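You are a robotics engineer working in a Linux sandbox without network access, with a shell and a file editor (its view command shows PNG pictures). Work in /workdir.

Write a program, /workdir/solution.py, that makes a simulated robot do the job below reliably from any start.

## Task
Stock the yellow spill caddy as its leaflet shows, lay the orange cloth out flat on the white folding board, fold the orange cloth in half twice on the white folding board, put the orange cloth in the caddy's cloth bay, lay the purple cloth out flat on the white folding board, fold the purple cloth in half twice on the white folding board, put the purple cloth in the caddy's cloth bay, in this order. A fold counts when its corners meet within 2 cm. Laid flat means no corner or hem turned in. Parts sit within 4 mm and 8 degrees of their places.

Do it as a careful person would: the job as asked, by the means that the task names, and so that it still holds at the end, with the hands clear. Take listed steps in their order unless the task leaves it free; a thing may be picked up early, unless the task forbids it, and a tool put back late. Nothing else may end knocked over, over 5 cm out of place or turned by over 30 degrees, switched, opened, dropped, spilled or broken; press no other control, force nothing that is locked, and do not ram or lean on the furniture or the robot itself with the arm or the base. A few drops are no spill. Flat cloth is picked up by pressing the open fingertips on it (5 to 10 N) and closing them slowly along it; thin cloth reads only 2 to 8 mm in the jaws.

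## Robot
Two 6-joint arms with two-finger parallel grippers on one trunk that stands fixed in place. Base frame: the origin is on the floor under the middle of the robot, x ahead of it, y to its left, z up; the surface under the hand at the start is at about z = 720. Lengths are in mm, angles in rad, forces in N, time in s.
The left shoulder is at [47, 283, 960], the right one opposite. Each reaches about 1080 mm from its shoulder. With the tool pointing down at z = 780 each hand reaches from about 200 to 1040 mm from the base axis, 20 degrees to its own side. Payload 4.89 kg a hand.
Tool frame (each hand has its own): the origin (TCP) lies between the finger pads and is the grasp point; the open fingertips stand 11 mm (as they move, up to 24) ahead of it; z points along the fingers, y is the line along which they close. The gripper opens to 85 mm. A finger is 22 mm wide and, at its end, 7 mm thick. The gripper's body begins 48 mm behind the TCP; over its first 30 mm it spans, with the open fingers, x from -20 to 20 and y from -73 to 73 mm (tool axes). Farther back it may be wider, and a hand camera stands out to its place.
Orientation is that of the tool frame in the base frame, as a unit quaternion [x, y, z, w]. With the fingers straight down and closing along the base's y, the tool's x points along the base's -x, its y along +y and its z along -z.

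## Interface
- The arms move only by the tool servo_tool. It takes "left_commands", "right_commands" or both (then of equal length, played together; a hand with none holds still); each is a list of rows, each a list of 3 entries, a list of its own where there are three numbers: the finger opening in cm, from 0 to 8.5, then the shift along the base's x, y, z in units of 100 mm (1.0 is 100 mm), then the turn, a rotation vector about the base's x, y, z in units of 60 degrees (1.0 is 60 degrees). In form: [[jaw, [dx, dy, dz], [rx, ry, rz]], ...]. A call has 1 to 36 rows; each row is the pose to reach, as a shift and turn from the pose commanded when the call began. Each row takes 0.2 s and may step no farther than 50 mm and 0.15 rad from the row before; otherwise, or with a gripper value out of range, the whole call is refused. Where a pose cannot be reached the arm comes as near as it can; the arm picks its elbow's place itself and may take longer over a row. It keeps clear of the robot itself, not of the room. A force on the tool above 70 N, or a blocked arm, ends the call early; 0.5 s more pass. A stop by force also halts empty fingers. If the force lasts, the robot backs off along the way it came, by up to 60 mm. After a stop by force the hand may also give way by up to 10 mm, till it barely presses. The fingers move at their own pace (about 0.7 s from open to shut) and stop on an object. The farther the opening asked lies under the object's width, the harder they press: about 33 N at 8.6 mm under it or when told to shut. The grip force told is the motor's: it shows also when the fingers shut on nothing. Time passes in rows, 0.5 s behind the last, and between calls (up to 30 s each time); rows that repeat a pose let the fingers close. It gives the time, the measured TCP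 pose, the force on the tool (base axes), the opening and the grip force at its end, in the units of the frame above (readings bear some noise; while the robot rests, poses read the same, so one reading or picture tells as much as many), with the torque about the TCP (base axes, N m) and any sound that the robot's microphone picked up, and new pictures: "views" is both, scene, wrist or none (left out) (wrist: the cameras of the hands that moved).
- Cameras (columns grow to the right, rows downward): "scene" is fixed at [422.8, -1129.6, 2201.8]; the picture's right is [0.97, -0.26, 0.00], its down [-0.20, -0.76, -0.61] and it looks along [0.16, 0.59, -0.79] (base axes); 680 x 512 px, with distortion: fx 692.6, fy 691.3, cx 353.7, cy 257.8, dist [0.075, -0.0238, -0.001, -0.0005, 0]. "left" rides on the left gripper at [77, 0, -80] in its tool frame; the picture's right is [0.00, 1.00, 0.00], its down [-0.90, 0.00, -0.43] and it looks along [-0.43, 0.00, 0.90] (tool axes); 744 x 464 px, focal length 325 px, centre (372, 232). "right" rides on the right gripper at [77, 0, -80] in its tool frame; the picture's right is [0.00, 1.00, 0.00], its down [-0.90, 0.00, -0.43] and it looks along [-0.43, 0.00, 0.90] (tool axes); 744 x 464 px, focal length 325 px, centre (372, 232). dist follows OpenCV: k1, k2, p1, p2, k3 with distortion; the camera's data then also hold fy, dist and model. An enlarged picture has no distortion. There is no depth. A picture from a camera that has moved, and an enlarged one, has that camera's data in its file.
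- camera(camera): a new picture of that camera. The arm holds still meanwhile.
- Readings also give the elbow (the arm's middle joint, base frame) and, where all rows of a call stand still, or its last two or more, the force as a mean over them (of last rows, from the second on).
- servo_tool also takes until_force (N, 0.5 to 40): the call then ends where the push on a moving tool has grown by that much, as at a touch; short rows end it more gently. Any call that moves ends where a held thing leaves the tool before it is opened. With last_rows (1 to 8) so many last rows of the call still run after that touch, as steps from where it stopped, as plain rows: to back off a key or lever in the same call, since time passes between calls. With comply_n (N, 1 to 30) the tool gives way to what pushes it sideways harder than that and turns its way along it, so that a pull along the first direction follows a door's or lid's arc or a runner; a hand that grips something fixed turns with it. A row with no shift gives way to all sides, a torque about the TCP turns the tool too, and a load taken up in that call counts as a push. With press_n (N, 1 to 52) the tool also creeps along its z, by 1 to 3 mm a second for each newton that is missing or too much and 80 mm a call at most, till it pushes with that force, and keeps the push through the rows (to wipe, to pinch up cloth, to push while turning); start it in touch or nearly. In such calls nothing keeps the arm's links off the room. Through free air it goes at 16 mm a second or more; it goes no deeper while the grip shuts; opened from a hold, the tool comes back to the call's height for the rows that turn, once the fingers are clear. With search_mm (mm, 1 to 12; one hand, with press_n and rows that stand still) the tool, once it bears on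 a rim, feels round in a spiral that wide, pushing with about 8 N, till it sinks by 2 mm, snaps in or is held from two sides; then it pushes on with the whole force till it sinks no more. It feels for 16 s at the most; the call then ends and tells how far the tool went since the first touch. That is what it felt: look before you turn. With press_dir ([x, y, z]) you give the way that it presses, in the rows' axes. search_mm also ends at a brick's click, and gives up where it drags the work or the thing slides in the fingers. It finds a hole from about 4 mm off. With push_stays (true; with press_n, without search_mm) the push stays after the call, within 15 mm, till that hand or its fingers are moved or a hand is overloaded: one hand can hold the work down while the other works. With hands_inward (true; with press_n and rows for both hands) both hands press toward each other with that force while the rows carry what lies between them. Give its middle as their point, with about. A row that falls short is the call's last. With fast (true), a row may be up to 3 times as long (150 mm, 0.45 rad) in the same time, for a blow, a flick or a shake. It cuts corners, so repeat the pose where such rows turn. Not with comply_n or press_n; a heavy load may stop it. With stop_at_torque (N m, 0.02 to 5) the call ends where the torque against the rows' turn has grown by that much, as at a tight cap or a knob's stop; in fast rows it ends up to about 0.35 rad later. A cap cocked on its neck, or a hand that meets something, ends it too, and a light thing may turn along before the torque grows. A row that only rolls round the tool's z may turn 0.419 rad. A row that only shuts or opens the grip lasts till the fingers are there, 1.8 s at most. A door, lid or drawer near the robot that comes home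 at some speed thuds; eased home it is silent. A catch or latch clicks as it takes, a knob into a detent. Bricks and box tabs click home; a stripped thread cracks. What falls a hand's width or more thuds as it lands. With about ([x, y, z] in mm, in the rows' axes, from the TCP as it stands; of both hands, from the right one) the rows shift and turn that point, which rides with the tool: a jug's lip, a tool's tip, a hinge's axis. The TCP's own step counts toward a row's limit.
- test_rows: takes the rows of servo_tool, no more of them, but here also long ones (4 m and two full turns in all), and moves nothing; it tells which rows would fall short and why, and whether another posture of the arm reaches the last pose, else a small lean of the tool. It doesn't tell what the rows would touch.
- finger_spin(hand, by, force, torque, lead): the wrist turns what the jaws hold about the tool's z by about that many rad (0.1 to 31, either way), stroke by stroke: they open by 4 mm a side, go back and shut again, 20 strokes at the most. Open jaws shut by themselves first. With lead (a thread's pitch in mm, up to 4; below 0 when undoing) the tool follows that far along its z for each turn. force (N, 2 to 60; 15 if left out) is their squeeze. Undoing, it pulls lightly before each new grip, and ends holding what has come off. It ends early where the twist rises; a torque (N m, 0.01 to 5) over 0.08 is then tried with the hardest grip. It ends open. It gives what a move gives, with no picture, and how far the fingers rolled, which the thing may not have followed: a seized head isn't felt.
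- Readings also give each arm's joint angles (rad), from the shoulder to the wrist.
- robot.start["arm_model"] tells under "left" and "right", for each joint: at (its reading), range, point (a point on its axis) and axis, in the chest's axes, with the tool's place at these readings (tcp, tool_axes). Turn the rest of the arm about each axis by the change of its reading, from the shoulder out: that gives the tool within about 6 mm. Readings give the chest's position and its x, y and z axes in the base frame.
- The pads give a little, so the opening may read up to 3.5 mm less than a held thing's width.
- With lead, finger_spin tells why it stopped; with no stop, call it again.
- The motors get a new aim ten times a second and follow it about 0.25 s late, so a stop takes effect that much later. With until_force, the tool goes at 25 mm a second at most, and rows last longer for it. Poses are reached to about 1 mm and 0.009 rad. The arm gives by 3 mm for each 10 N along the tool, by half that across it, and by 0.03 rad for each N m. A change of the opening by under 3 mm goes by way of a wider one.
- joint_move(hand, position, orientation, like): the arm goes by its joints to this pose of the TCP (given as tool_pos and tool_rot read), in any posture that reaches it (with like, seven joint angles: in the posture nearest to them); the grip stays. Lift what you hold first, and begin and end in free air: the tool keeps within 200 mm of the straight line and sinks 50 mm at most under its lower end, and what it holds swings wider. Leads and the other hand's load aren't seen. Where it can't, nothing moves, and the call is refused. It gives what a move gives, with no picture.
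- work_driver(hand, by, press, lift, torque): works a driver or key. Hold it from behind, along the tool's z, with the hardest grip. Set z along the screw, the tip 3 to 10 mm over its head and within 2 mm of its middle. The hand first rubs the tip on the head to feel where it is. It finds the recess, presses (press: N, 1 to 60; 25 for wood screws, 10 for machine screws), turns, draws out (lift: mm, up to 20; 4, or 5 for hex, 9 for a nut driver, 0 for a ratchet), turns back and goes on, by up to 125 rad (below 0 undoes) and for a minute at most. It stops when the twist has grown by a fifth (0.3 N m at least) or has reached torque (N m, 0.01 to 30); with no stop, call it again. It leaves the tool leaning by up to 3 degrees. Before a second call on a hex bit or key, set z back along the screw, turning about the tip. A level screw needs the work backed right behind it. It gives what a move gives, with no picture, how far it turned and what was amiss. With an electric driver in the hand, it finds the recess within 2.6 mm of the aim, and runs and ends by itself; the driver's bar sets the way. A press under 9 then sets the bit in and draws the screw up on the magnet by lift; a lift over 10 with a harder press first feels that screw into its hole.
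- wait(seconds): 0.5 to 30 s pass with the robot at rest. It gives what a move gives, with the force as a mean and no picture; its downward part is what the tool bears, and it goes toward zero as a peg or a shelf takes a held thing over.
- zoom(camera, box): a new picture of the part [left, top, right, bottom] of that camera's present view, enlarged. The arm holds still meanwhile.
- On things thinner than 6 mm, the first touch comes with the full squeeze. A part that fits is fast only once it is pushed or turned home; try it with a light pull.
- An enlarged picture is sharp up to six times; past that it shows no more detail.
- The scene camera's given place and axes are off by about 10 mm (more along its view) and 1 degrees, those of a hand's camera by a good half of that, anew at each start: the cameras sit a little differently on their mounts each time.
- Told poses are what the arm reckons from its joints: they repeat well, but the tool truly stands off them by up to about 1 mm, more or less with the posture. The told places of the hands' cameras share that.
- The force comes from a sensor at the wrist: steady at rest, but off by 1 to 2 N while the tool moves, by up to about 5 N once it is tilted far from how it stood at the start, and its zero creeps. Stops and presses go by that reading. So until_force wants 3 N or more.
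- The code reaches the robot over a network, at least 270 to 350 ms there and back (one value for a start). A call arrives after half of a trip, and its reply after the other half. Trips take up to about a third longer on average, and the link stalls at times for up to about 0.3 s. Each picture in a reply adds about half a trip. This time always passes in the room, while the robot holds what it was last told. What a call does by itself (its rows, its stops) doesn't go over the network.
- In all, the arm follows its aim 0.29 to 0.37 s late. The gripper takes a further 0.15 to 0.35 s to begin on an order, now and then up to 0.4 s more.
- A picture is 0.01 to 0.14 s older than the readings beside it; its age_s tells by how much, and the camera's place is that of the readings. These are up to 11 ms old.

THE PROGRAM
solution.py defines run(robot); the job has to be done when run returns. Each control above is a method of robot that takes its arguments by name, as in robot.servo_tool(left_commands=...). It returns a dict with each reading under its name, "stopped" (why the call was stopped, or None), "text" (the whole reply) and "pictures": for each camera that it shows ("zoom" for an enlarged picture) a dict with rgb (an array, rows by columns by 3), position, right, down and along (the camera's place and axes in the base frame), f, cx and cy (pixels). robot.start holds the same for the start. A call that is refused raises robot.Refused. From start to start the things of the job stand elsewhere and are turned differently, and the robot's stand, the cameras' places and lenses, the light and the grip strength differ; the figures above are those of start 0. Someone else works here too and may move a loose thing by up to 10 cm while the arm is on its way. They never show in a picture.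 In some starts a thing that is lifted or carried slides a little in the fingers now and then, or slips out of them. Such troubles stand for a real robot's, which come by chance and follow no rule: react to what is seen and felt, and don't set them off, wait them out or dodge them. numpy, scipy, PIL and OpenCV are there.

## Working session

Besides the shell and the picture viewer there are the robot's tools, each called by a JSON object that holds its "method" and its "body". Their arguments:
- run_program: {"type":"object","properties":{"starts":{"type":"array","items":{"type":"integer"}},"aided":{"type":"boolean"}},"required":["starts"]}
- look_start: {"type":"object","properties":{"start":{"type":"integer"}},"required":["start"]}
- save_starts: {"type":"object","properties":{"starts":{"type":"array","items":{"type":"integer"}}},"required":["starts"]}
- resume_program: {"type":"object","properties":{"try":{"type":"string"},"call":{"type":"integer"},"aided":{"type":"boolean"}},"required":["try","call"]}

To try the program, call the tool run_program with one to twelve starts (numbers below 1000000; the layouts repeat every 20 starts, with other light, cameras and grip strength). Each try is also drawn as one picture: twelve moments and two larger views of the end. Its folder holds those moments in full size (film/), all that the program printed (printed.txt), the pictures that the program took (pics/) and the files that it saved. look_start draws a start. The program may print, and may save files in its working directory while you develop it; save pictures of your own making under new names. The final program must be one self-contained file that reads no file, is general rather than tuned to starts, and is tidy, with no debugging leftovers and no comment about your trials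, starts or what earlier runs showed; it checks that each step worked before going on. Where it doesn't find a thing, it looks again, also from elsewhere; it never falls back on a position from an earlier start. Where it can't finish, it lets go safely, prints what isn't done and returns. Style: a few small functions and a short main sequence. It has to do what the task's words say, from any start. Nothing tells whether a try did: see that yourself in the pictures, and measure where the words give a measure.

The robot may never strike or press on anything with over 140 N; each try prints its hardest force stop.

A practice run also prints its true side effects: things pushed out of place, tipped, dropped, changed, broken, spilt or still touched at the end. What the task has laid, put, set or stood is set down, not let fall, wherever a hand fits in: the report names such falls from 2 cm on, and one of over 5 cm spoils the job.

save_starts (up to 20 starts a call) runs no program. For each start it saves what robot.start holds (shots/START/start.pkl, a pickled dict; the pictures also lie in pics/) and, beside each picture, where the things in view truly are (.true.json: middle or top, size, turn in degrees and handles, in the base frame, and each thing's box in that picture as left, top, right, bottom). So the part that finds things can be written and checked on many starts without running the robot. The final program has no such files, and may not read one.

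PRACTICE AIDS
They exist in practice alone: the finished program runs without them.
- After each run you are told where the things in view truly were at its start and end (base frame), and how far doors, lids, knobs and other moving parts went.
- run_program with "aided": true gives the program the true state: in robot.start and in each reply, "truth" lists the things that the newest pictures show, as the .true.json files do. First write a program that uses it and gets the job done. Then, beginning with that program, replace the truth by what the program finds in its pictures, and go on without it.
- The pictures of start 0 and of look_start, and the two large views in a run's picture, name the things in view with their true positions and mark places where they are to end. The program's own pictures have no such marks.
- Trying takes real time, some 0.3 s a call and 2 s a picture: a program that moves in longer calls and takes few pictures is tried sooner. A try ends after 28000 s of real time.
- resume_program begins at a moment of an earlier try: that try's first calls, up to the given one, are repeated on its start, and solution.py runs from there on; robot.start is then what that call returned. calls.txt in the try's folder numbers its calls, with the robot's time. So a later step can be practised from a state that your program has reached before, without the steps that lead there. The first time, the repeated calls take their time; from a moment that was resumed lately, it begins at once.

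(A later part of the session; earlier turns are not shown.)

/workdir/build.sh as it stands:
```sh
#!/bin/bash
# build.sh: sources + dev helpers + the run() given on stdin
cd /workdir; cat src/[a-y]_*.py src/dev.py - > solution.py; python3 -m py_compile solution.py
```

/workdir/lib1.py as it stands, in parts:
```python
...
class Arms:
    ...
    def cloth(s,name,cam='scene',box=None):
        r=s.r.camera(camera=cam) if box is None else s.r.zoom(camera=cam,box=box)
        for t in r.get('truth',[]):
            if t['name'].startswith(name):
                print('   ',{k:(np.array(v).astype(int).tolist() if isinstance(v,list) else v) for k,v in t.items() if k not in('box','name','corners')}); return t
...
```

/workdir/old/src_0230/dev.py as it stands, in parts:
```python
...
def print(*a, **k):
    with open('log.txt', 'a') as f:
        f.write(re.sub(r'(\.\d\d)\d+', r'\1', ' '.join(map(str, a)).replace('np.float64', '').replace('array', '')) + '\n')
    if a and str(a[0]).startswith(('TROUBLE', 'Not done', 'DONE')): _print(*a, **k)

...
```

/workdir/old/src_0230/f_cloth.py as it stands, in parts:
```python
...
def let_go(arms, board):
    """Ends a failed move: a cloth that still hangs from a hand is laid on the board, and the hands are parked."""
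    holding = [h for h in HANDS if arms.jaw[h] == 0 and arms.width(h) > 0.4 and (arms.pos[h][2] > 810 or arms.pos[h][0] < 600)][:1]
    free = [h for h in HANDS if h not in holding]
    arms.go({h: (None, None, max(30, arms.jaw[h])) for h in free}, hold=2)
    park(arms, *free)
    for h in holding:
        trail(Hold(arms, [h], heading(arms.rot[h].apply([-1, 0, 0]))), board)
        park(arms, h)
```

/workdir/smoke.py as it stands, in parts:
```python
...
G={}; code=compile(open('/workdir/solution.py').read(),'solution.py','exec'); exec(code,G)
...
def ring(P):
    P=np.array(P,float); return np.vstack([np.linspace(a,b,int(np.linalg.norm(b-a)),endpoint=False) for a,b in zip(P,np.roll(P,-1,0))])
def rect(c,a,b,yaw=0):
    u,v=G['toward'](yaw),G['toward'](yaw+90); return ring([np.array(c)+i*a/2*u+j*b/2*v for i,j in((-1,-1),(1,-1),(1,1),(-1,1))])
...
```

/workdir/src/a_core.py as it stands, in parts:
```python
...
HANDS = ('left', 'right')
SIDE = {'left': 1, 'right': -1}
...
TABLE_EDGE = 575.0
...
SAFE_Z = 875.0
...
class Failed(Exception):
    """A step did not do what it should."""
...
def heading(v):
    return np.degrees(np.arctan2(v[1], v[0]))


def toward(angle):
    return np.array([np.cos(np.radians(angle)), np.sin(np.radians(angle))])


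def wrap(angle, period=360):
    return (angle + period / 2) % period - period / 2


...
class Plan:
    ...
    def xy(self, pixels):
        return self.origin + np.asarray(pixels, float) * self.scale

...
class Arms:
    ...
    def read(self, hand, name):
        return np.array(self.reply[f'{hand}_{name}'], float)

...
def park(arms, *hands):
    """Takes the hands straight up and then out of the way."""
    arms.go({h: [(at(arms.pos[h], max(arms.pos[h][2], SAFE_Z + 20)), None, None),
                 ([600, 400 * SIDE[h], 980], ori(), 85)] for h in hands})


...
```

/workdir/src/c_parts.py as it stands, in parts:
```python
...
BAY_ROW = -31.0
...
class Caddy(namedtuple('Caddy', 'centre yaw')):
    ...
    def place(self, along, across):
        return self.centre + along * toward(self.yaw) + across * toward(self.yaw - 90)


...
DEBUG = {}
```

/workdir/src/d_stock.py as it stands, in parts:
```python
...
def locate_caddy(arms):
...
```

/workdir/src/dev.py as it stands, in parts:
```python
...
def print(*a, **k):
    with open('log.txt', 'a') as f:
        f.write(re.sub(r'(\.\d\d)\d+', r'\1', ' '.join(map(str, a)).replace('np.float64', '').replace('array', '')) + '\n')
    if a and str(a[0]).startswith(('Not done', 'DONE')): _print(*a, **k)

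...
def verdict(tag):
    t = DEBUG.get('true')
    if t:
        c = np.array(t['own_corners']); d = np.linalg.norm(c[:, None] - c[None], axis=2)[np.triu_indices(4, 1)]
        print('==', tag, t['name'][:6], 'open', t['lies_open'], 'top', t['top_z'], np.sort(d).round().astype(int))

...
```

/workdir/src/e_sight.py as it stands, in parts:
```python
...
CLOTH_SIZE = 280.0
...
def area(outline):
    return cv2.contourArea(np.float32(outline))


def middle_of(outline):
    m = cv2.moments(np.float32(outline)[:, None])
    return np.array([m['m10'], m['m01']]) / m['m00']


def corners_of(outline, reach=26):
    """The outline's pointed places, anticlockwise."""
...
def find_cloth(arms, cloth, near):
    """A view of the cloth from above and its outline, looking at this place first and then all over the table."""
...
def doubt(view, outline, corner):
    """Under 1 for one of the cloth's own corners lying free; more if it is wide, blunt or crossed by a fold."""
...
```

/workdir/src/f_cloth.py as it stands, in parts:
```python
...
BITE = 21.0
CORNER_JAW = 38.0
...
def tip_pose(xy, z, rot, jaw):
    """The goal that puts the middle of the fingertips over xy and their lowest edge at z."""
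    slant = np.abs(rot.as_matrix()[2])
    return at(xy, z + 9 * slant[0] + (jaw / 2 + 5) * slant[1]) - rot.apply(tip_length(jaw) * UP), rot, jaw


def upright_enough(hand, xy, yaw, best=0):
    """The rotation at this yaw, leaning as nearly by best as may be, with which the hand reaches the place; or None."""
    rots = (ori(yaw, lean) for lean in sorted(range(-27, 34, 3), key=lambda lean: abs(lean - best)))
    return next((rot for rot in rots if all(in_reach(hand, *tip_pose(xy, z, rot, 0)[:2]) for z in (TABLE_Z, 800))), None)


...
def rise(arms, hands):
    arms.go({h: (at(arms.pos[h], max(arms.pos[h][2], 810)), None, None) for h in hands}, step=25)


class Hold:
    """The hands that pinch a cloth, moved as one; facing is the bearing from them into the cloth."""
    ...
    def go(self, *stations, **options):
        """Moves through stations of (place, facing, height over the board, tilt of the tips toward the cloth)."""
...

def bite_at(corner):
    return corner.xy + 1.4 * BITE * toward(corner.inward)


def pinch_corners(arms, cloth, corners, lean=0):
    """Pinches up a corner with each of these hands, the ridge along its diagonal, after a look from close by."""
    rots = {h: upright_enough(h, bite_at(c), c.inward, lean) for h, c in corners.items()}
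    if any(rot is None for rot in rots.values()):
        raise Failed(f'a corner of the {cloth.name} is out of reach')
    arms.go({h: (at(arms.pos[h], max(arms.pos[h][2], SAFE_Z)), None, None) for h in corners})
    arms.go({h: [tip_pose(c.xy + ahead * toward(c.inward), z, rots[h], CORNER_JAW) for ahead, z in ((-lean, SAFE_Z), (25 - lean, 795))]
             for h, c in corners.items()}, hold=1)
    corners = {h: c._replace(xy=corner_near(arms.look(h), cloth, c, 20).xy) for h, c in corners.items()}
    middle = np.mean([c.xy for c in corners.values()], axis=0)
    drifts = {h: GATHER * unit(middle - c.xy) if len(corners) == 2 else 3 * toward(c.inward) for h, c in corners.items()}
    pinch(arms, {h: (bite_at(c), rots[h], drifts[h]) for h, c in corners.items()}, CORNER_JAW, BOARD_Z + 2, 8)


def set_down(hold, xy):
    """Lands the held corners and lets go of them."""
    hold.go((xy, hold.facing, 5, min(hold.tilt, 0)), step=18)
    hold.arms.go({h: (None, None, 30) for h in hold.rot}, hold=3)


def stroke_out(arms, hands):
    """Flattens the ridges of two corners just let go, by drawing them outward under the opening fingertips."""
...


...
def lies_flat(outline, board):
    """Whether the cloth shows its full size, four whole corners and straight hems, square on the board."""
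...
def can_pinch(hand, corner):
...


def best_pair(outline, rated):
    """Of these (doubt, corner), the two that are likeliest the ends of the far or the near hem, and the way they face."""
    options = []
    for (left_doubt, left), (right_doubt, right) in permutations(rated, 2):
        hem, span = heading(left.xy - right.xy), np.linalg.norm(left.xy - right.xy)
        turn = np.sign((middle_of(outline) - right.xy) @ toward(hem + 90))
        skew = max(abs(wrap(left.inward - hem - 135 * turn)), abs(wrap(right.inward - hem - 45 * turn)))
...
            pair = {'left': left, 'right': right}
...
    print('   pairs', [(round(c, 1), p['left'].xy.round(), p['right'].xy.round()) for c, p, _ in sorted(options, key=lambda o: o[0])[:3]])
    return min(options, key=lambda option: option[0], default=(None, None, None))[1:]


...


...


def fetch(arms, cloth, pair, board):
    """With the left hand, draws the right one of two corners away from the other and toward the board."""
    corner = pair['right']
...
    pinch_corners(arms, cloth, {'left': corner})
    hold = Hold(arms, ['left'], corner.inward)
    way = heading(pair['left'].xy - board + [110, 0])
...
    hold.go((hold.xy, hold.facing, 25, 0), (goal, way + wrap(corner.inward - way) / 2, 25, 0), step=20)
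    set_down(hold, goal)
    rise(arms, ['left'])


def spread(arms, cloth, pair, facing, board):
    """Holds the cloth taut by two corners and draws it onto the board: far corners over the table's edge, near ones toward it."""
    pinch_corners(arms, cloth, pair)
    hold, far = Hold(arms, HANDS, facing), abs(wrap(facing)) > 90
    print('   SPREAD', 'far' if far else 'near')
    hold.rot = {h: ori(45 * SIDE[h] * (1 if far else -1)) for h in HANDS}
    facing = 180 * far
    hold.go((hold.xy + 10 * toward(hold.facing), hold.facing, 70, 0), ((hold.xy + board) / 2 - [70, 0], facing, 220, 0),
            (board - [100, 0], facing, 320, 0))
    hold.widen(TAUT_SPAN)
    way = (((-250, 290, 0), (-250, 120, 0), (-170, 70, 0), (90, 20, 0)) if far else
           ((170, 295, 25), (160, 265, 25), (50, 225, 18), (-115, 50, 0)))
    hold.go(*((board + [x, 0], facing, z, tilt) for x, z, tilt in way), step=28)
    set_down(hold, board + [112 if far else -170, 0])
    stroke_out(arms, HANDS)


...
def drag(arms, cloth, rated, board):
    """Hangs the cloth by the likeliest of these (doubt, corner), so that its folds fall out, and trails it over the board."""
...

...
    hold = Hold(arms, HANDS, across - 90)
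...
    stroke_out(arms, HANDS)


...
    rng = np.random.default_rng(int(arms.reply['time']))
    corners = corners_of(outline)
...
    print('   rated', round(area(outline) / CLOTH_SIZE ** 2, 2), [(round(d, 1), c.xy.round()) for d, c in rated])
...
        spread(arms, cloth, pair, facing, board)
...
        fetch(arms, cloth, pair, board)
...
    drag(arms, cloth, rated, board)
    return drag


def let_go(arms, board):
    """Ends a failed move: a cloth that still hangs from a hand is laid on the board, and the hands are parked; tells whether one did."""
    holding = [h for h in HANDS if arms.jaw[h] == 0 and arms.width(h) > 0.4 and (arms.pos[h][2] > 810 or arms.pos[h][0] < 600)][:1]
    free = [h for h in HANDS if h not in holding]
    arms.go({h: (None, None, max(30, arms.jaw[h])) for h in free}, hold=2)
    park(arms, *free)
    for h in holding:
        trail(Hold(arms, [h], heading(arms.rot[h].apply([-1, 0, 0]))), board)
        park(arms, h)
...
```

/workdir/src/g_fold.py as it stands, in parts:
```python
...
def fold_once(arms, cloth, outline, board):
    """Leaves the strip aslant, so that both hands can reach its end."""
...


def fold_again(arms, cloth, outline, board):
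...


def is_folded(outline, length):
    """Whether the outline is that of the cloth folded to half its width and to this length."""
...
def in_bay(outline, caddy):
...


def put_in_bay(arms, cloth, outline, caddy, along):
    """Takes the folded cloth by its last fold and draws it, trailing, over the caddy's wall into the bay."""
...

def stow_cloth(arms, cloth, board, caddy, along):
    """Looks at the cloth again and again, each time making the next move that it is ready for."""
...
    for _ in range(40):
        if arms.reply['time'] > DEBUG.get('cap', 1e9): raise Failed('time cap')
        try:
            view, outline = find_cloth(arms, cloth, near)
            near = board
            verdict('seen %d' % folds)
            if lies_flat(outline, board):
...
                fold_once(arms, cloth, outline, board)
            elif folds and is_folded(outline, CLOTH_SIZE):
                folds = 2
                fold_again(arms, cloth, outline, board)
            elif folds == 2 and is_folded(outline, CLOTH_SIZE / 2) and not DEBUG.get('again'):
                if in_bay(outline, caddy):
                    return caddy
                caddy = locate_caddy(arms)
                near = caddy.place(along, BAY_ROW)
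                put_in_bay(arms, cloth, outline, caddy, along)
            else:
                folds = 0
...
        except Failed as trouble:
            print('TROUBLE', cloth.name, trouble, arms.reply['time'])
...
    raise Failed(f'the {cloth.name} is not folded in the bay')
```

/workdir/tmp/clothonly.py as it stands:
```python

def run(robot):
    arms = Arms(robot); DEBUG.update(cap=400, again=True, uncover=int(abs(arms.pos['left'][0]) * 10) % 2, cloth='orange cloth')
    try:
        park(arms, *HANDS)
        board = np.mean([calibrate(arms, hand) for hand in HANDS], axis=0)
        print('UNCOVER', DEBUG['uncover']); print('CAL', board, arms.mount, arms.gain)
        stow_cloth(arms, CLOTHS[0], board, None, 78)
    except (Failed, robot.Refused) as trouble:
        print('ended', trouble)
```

View /workdir/tmp/m.png

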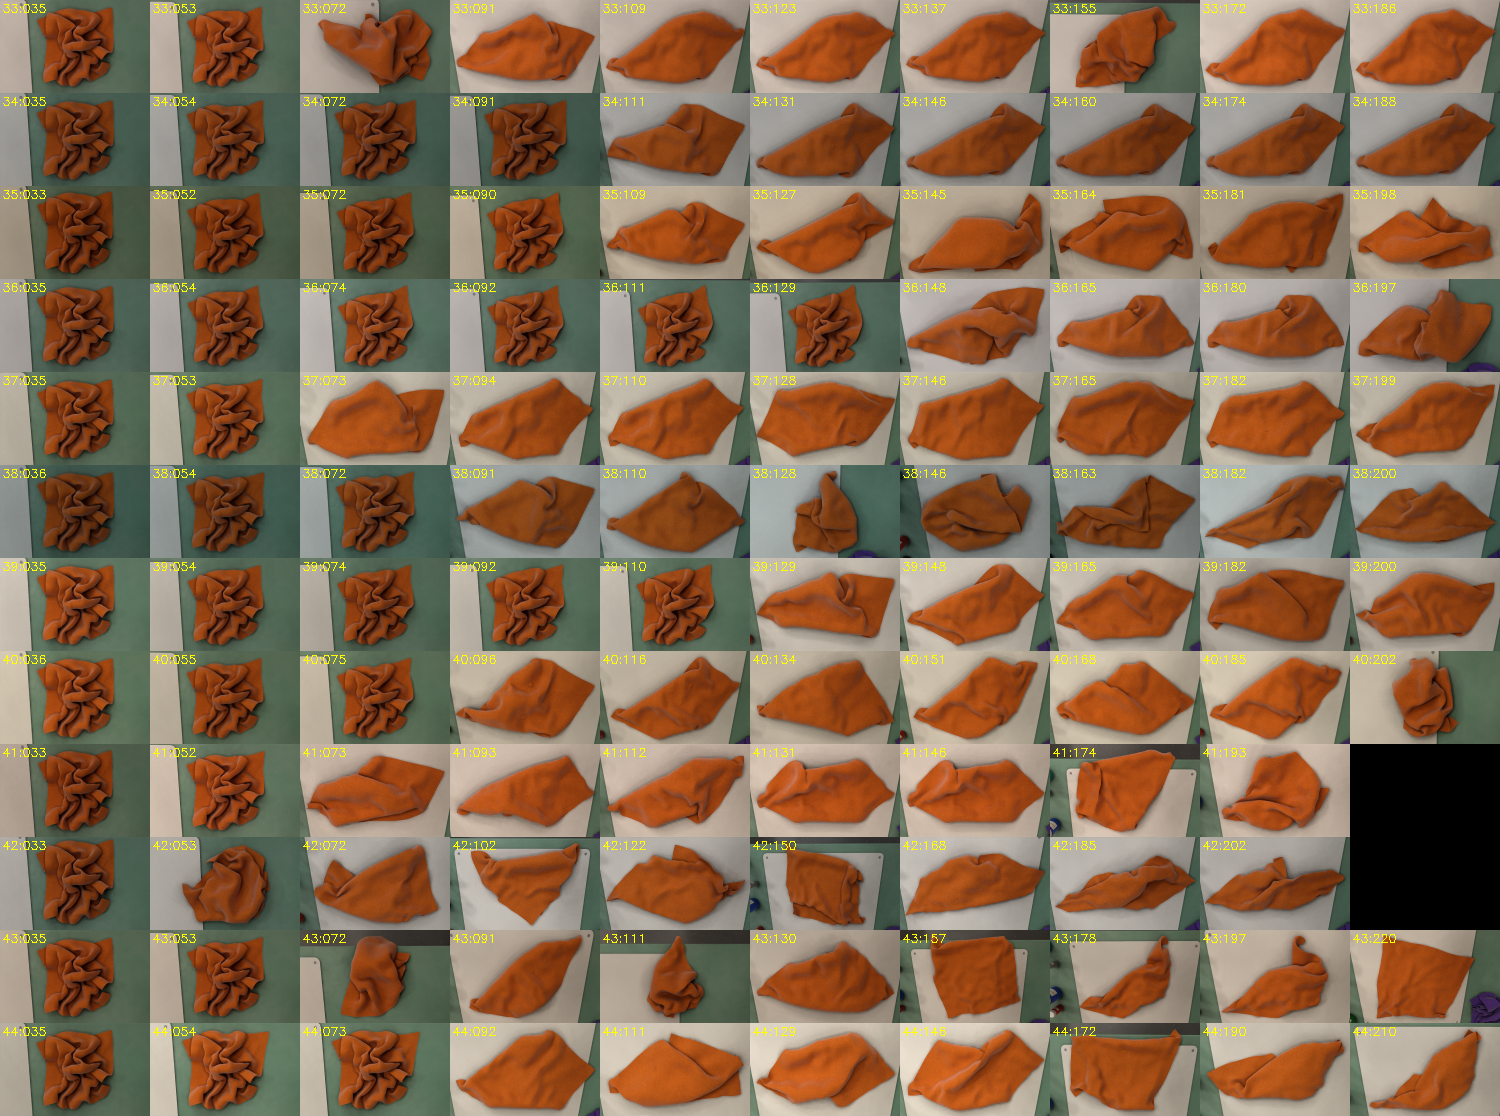

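```bash
cd /workdir; grep -h "pinched" runs/056_start3[3-6]/log.txt | sed 's/.*\] w/w/' | tr '\n' ' '; echo; python3 - <<'E'
p='src/f_cloth.py'; s=open(p).read()
s=s.replace('''def bite_at(corner, size=1.0):
    return corner.xy + 1.4 * size * BITE * toward(corner.inward)''','''def bite_at(corner):
    return corner.xy + 1.4 * BITE * toward(corner.inward)''')
s=s.replace("def pinch_corners(arms, cloth, corners, lean=0, size=1.0):","def pinch_corners(arms, cloth, corners, lean=0):")
s=s.replace("(bite_at(c, size), rots[h], drifts[h]) for h, c in corners.items()}, size * CORNER_JAW,","(bite_at(c), rots[h], drifts[h]) for h, c in corners.items()}, CORNER_JAW,")
s=s.replace(", size=0.78)",")")
a=s.index('def best_pair'); b=s.index('def spread')
s=s[:a]+'''def best_pair(outline, rated):
    """Of these (doubt, corner), the two that are likeliest the ends of the far or the near hem, and the way they face."""
    options = []
    for (left_doubt, left), (right_doubt, right) in permutations(rated, 2):
        hem, span = heading(left.xy - right.xy), np.linalg.norm(left.xy - right.xy)
        turn = np.sign((middle_of(outline) - right.xy) @ toward(hem + 90))
        skew = max(abs(wrap(left.inward - hem - 135 * turn)), abs(wrap(right.inward - hem - 45 * turn)))
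        if 130 < span < CLOTH_SIZE + 12 and abs(wrap(hem - 90)) < 55 and skew < 60 and can_pinch('left', left):
            pair = {'left': left, 'right': right}
            if within_grasp(pair) or can_pinch('left', right):
                options.append((left_doubt + right_doubt + skew / 40 - 0.5 * turn + (not within_grasp(pair)), pair, hem + 90 * turn))
    print('   pairs', [(round(c, 1), p['left'].xy.round(), p['right'].xy.round()) for c, p, _ in sorted(options, key=lambda o: o[0])[:3]])
    return min(options, key=lambda option: option[0], default=(None, None, None))[1:]


def within_grasp(pair):
    return all(can_pinch(h, pair[h]) for h in HANDS) and np.linalg.norm(pair['left'].xy - pair['right'].xy) > 190


def uncover(arms, hand, corner):
    """Pushes back the folds that lie on a corner, skimming over it with the shut fingertips."""
    rot = upright_enough(hand, bite_at(corner), corner.inward)
    way = ((0, SAFE_Z), (0, 760), (0, 727), (58, 728), (50, 790))
    arms.go({hand: [tip_pose(corner.xy + ahead * toward(corner.inward), z, rot, 12) for ahead, z in way]}, step=30)


def fetch(arms, cloth, pair, board):
    """With the left hand, draws the right one of two corners away from the other and toward the board."""
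    corner = pair['right']
    print('   FETCH')
    if DEBUG.get('uncover'): uncover(arms, 'left', corner)
    pinch_corners(arms, cloth, {'left': corner})
    hold = Hold(arms, ['left'], corner.inward)
    way = heading(pair['left'].xy - board + [110, 0])
    goal = pair['left'].xy - (CLOTH_SIZE - 35) * toward(way)
    hold.go((hold.xy, hold.facing, 25, 0), (goal, way + wrap(corner.inward - way) / 2, 25, 0), step=20)
    set_down(hold, goal)
    rise(arms, ['left'])


'''+s[b:]
a=s.index('def open_out'); b=s.index('def let_go')
s=s[:a]+'''def sweep(arms, cloth, ends, board):
    """Takes a trailed cloth by both ends over the table's edge and back, so that a corner tucked under its side falls out."""
    print('   SWEEP')
    across = heading(ends['left'].xy - ends['right'].xy)
    pinch_corners(arms, cloth, {h: ends[h]._replace(inward=across + 90 + 90 * SIDE[h]) for h in HANDS})
    hold = Hold(arms, HANDS, across - 90)
    hold.go((hold.xy, hold.facing, 18, 0), ([TABLE_EDGE - 45, board[1] + 20], 0, 18, 0), step=24, hold=2)
    hold.go((board + [-60, 20], 0, 18, 0), (board + [40, 10], -18, 18, 0), step=24)
    set_down(hold, hold.xy)
    stroke_out(arms, HANDS)


def open_out(arms, cloth, view, outline, board, last_move, last_area):
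    """Makes one move toward laying the cloth flat on the board, and gives that move."""
    rng = np.random.default_rng(int(arms.reply['time']))
    corners = corners_of(outline)
    rated = [(doubt(view, outline, corner) + rng.uniform(0, 0.4), corner) for corner in corners]
    print('   rated', round(area(outline) / CLOTH_SIZE ** 2, 2), [(round(d, 1), c.xy.round()) for d, c in rated])
    stuck = last_move in (spread, fold) and area(outline) < min(0.75 * CLOTH_SIZE ** 2, 1.08 * last_area)
    pair, facing = best_pair(outline, [r for r in rated if not stuck and r[0] < (1.8 if last_move is drag else 6)])
    ends = {h: max(corners, key=lambda c: SIDE[h] * c.xy[1], default=None) for h in HANDS}
    if pair is not None and within_grasp(pair):
        spread(arms, cloth, pair, facing, board)
        return spread
    if pair is not None and not (last_move is fetch and area(outline) < 1.08 * last_area):
        fetch(arms, cloth, pair, board)
        return fetch
    if last_move is drag and corners and ends['left'].xy[1] - ends['right'].xy[1] > 270 and within_grasp(ends):
        sweep(arms, cloth, ends, board)
        return sweep
    drag(arms, cloth, rated, board)
    return drag


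'''+s[b:]
open(p,'w').write(s)
p='src/g_fold.py'; s=open(p).read()
a=s.index('def stow_cloth')
s=s[:a]+'''def stow_cloth(arms, cloth, board, caddy, along):
    """Looks at the cloth again and again, each time making the next move that it is ready for."""
    near, last_move, last_area, folds = [800, 320], None, 0, 0
    for _ in range(40):
        if arms.reply['time'] > DEBUG.get('cap', 1e9): raise Failed('time cap')
        try:
            view, outline = find_cloth(arms, cloth, near)
            near = board
            verdict('seen %d' % folds)
            if lies_flat(outline, board):
                folds, last_move = 1, fold
                fold_once(arms, cloth, outline, board)
            elif folds and is_folded(outline, CLOTH_SIZE):
                folds = 2
                fold_again(arms, cloth, outline, board)
            elif folds == 2 and is_folded(outline, CLOTH_SIZE / 2) and not DEBUG.get('again'):
                if in_bay(outline, caddy):
                    return caddy
                caddy = locate_caddy(arms)
                near = caddy.place(along, BAY_ROW)
                put_in_bay(arms, cloth, outline, caddy, along)
            else:
                folds = 0
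                last_move = open_out(arms, cloth, view, outline, board, last_move, last_area)
            last_area = area(outline)
        except Failed as trouble:
            print('TROUBLE', cloth.name, trouble, arms.reply['time'])
            last_move = drag if let_go(arms, board) else last_move
    raise Failed(f'the {cloth.name} is not folded in the bay')
'''
open(p,'w').write(s)
p='src/f_cloth.py'; s=open(p).read()
s=s.replace('''        park(arms, h)
''','''        park(arms, h)
    return bool(holding)
''').replace('''and the hands are parked."""''','''and the hands are parked; tells whether one did."""''')
open(p,'w').write(s)
p='src/dev.py'; s=open(p).read()
s=s.replace("startswith(('TROUBLE', 'Not done', 'DONE'))","startswith(('Not done', 'DONE'))")
open(p,'w').write(s)
E
sed -i "s/again=True, cloth/again=True, uncover=int(abs(arms.pos['left'][0]) * 10) % 2, cloth/; s/print('CAL', board/print('UNCOVER', DEBUG['uncover']); print('CAL', board/" tmp/clothonly.py
cat > tmp/script.py <<'E'
kite=ring([[785,-140],[860,110],[750,240],[680,90]])
seq=[rect([704,321],150,160),rect([704,251],150,260),rect([745,0],138,138),kite,ring([[770,-140],[890,210],[650,100]]),rect([720,28],275,275),rect([790,28],275,275),rect([765,45],138,277,-42),rect([745,0],138,138)]
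def fc(arms,*a):
    if not seq: G['DEBUG']['cap']=0; raise G['Failed']('end')
    G['DEBUG']['uncover']=1
    return None,seq.pop(0)
G['find_cloth']=fc
G['corner_near']=lambda view,cloth,c,w: c._replace()
G['doubt']=lambda v,o,c: max(c.angle-90,0)/15
G['calibrate']=lambda *a: np.array([785.,30])
G['stock_caddy']=G['locate_caddy']=lambda *a: G['Caddy'](np.array([891.,-396]),-2.)
E
cat > tmp/seq.sh <<'E'
#!/bin/bash
for d in /workdir/runs/$1_start*; do echo -n "${d##*start}: "; awk '/^UNCOVER|^VARIANT/{printf "v%s ", $2} /^== seen/{ if ($3>0) printf "%s[%s %s %s %s %s %s] ", $6,$9,$10,$11,$12,$13,$14; else printf "%s ", $6} /DRAG/{printf "D "} /FETCH/{printf "fe "} /SWEEP/{printf "SW "} /SPREAD/{printf "%s ", $2} /FOLDED/{printf "FOLD "} /lying False/{printf "re "} /CARRY/{printf "BAY "} /^DONE/{printf "DONE(%d) ", $4} /TROUBLE/{printf "! "}' <(sed 's/\[ */[/; /^== seen/s/[][]//g' $d/log.txt); echo; done
E
chmod +x tmp/seq.sh; sed -i 's/cap=420/cap=400/' tmp/clothonly.py; ./build.sh < tmp/clothonly.py && python3 smoke.py;  grep "DRAG\|SPREAD\|FETCH\|SWEEP\|FOLDED\|TROUBLE" tmp/log.txt | cut -c1-80
```

```text
w0.0 g24;  w1.6 g30;  w2.3 g30;  w1.6 g30;  w0.0 g24;  w0.0 g24;  w1.6 g30;  w2.1 g30;  w0.0 g24;  w0.0 g24;  w2.1 g30;  w1.6 g29;  w0.0 g30;  w0.0 g31;  w0.0 g30;  w1.9 g38;  w1.6 g37;  w0.0 g30;  w0.0 g31;  w0.0 g31;  w0.0 g30;  w0.0 g30;  w0.0 g30;  w1.6 g38;  w0.0 g34;  w0.0 g35;  w0.0 g35;  w2.0 g43;  w1.6 g42;  w1.6 g43;  w2.0 g43;  w2.0 g18;  w1.6 g43;  w2.0 g42;  w0.0 g18;  w0.0 g18;  w0.0 g18;  w0.0 g18;  w0.0 g18;  w1.9 g22;  w1.9 g22;  w0.0 g18;  w0.8 g22;  w1.1 g22;  w2.4 g22;  
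smoke ok 308 [('left', 'go', 'lay_lower_half', 'stretch', (900, 0, 850)), ('right', 'go', 'trail', 'stretch', (650, 100, 1100)), ('right', 'go', 'trail', 'stretch', (700, 50, 1050)), ('right', 'go', 'trail', 'stretch', (750, 0, 1050)), ('right', 'pinch_corners', 'drag', 'stretch', (850, -100, 800)), ('right', 'pinch_corners', 'drag', 'stretch', (850, -100, 850)), ('right', 'pinch_corners', 'fold', 'stretch', (850, -100, 800)), ('right', 'pinch_corners', 'fold', 'stretch', (850, -100, 850)), ('right', 'pinch_corners', 'spread', 'stretch', (750, 100, 850))]
   FETCH
   SPREAD far
   DRAG right Corner(xy=([814., -69.]), inward=(135.0), angle=(90.0), blunt=(0.0
   SWEEP
   SPREAD near
   SPREAD far
   FOLDED 0 -42 [([809. , 194.4]), ([625., -10.])]
   FOLDED 30 0 [([695.,  68.]), ([695., -70.])]
   DRAG left Corner(xy=([676.,  69.]), inward=(-45.0), angle=(90.0), blunt=(0.0)
TROUBLE orange cloth end 302.3
```

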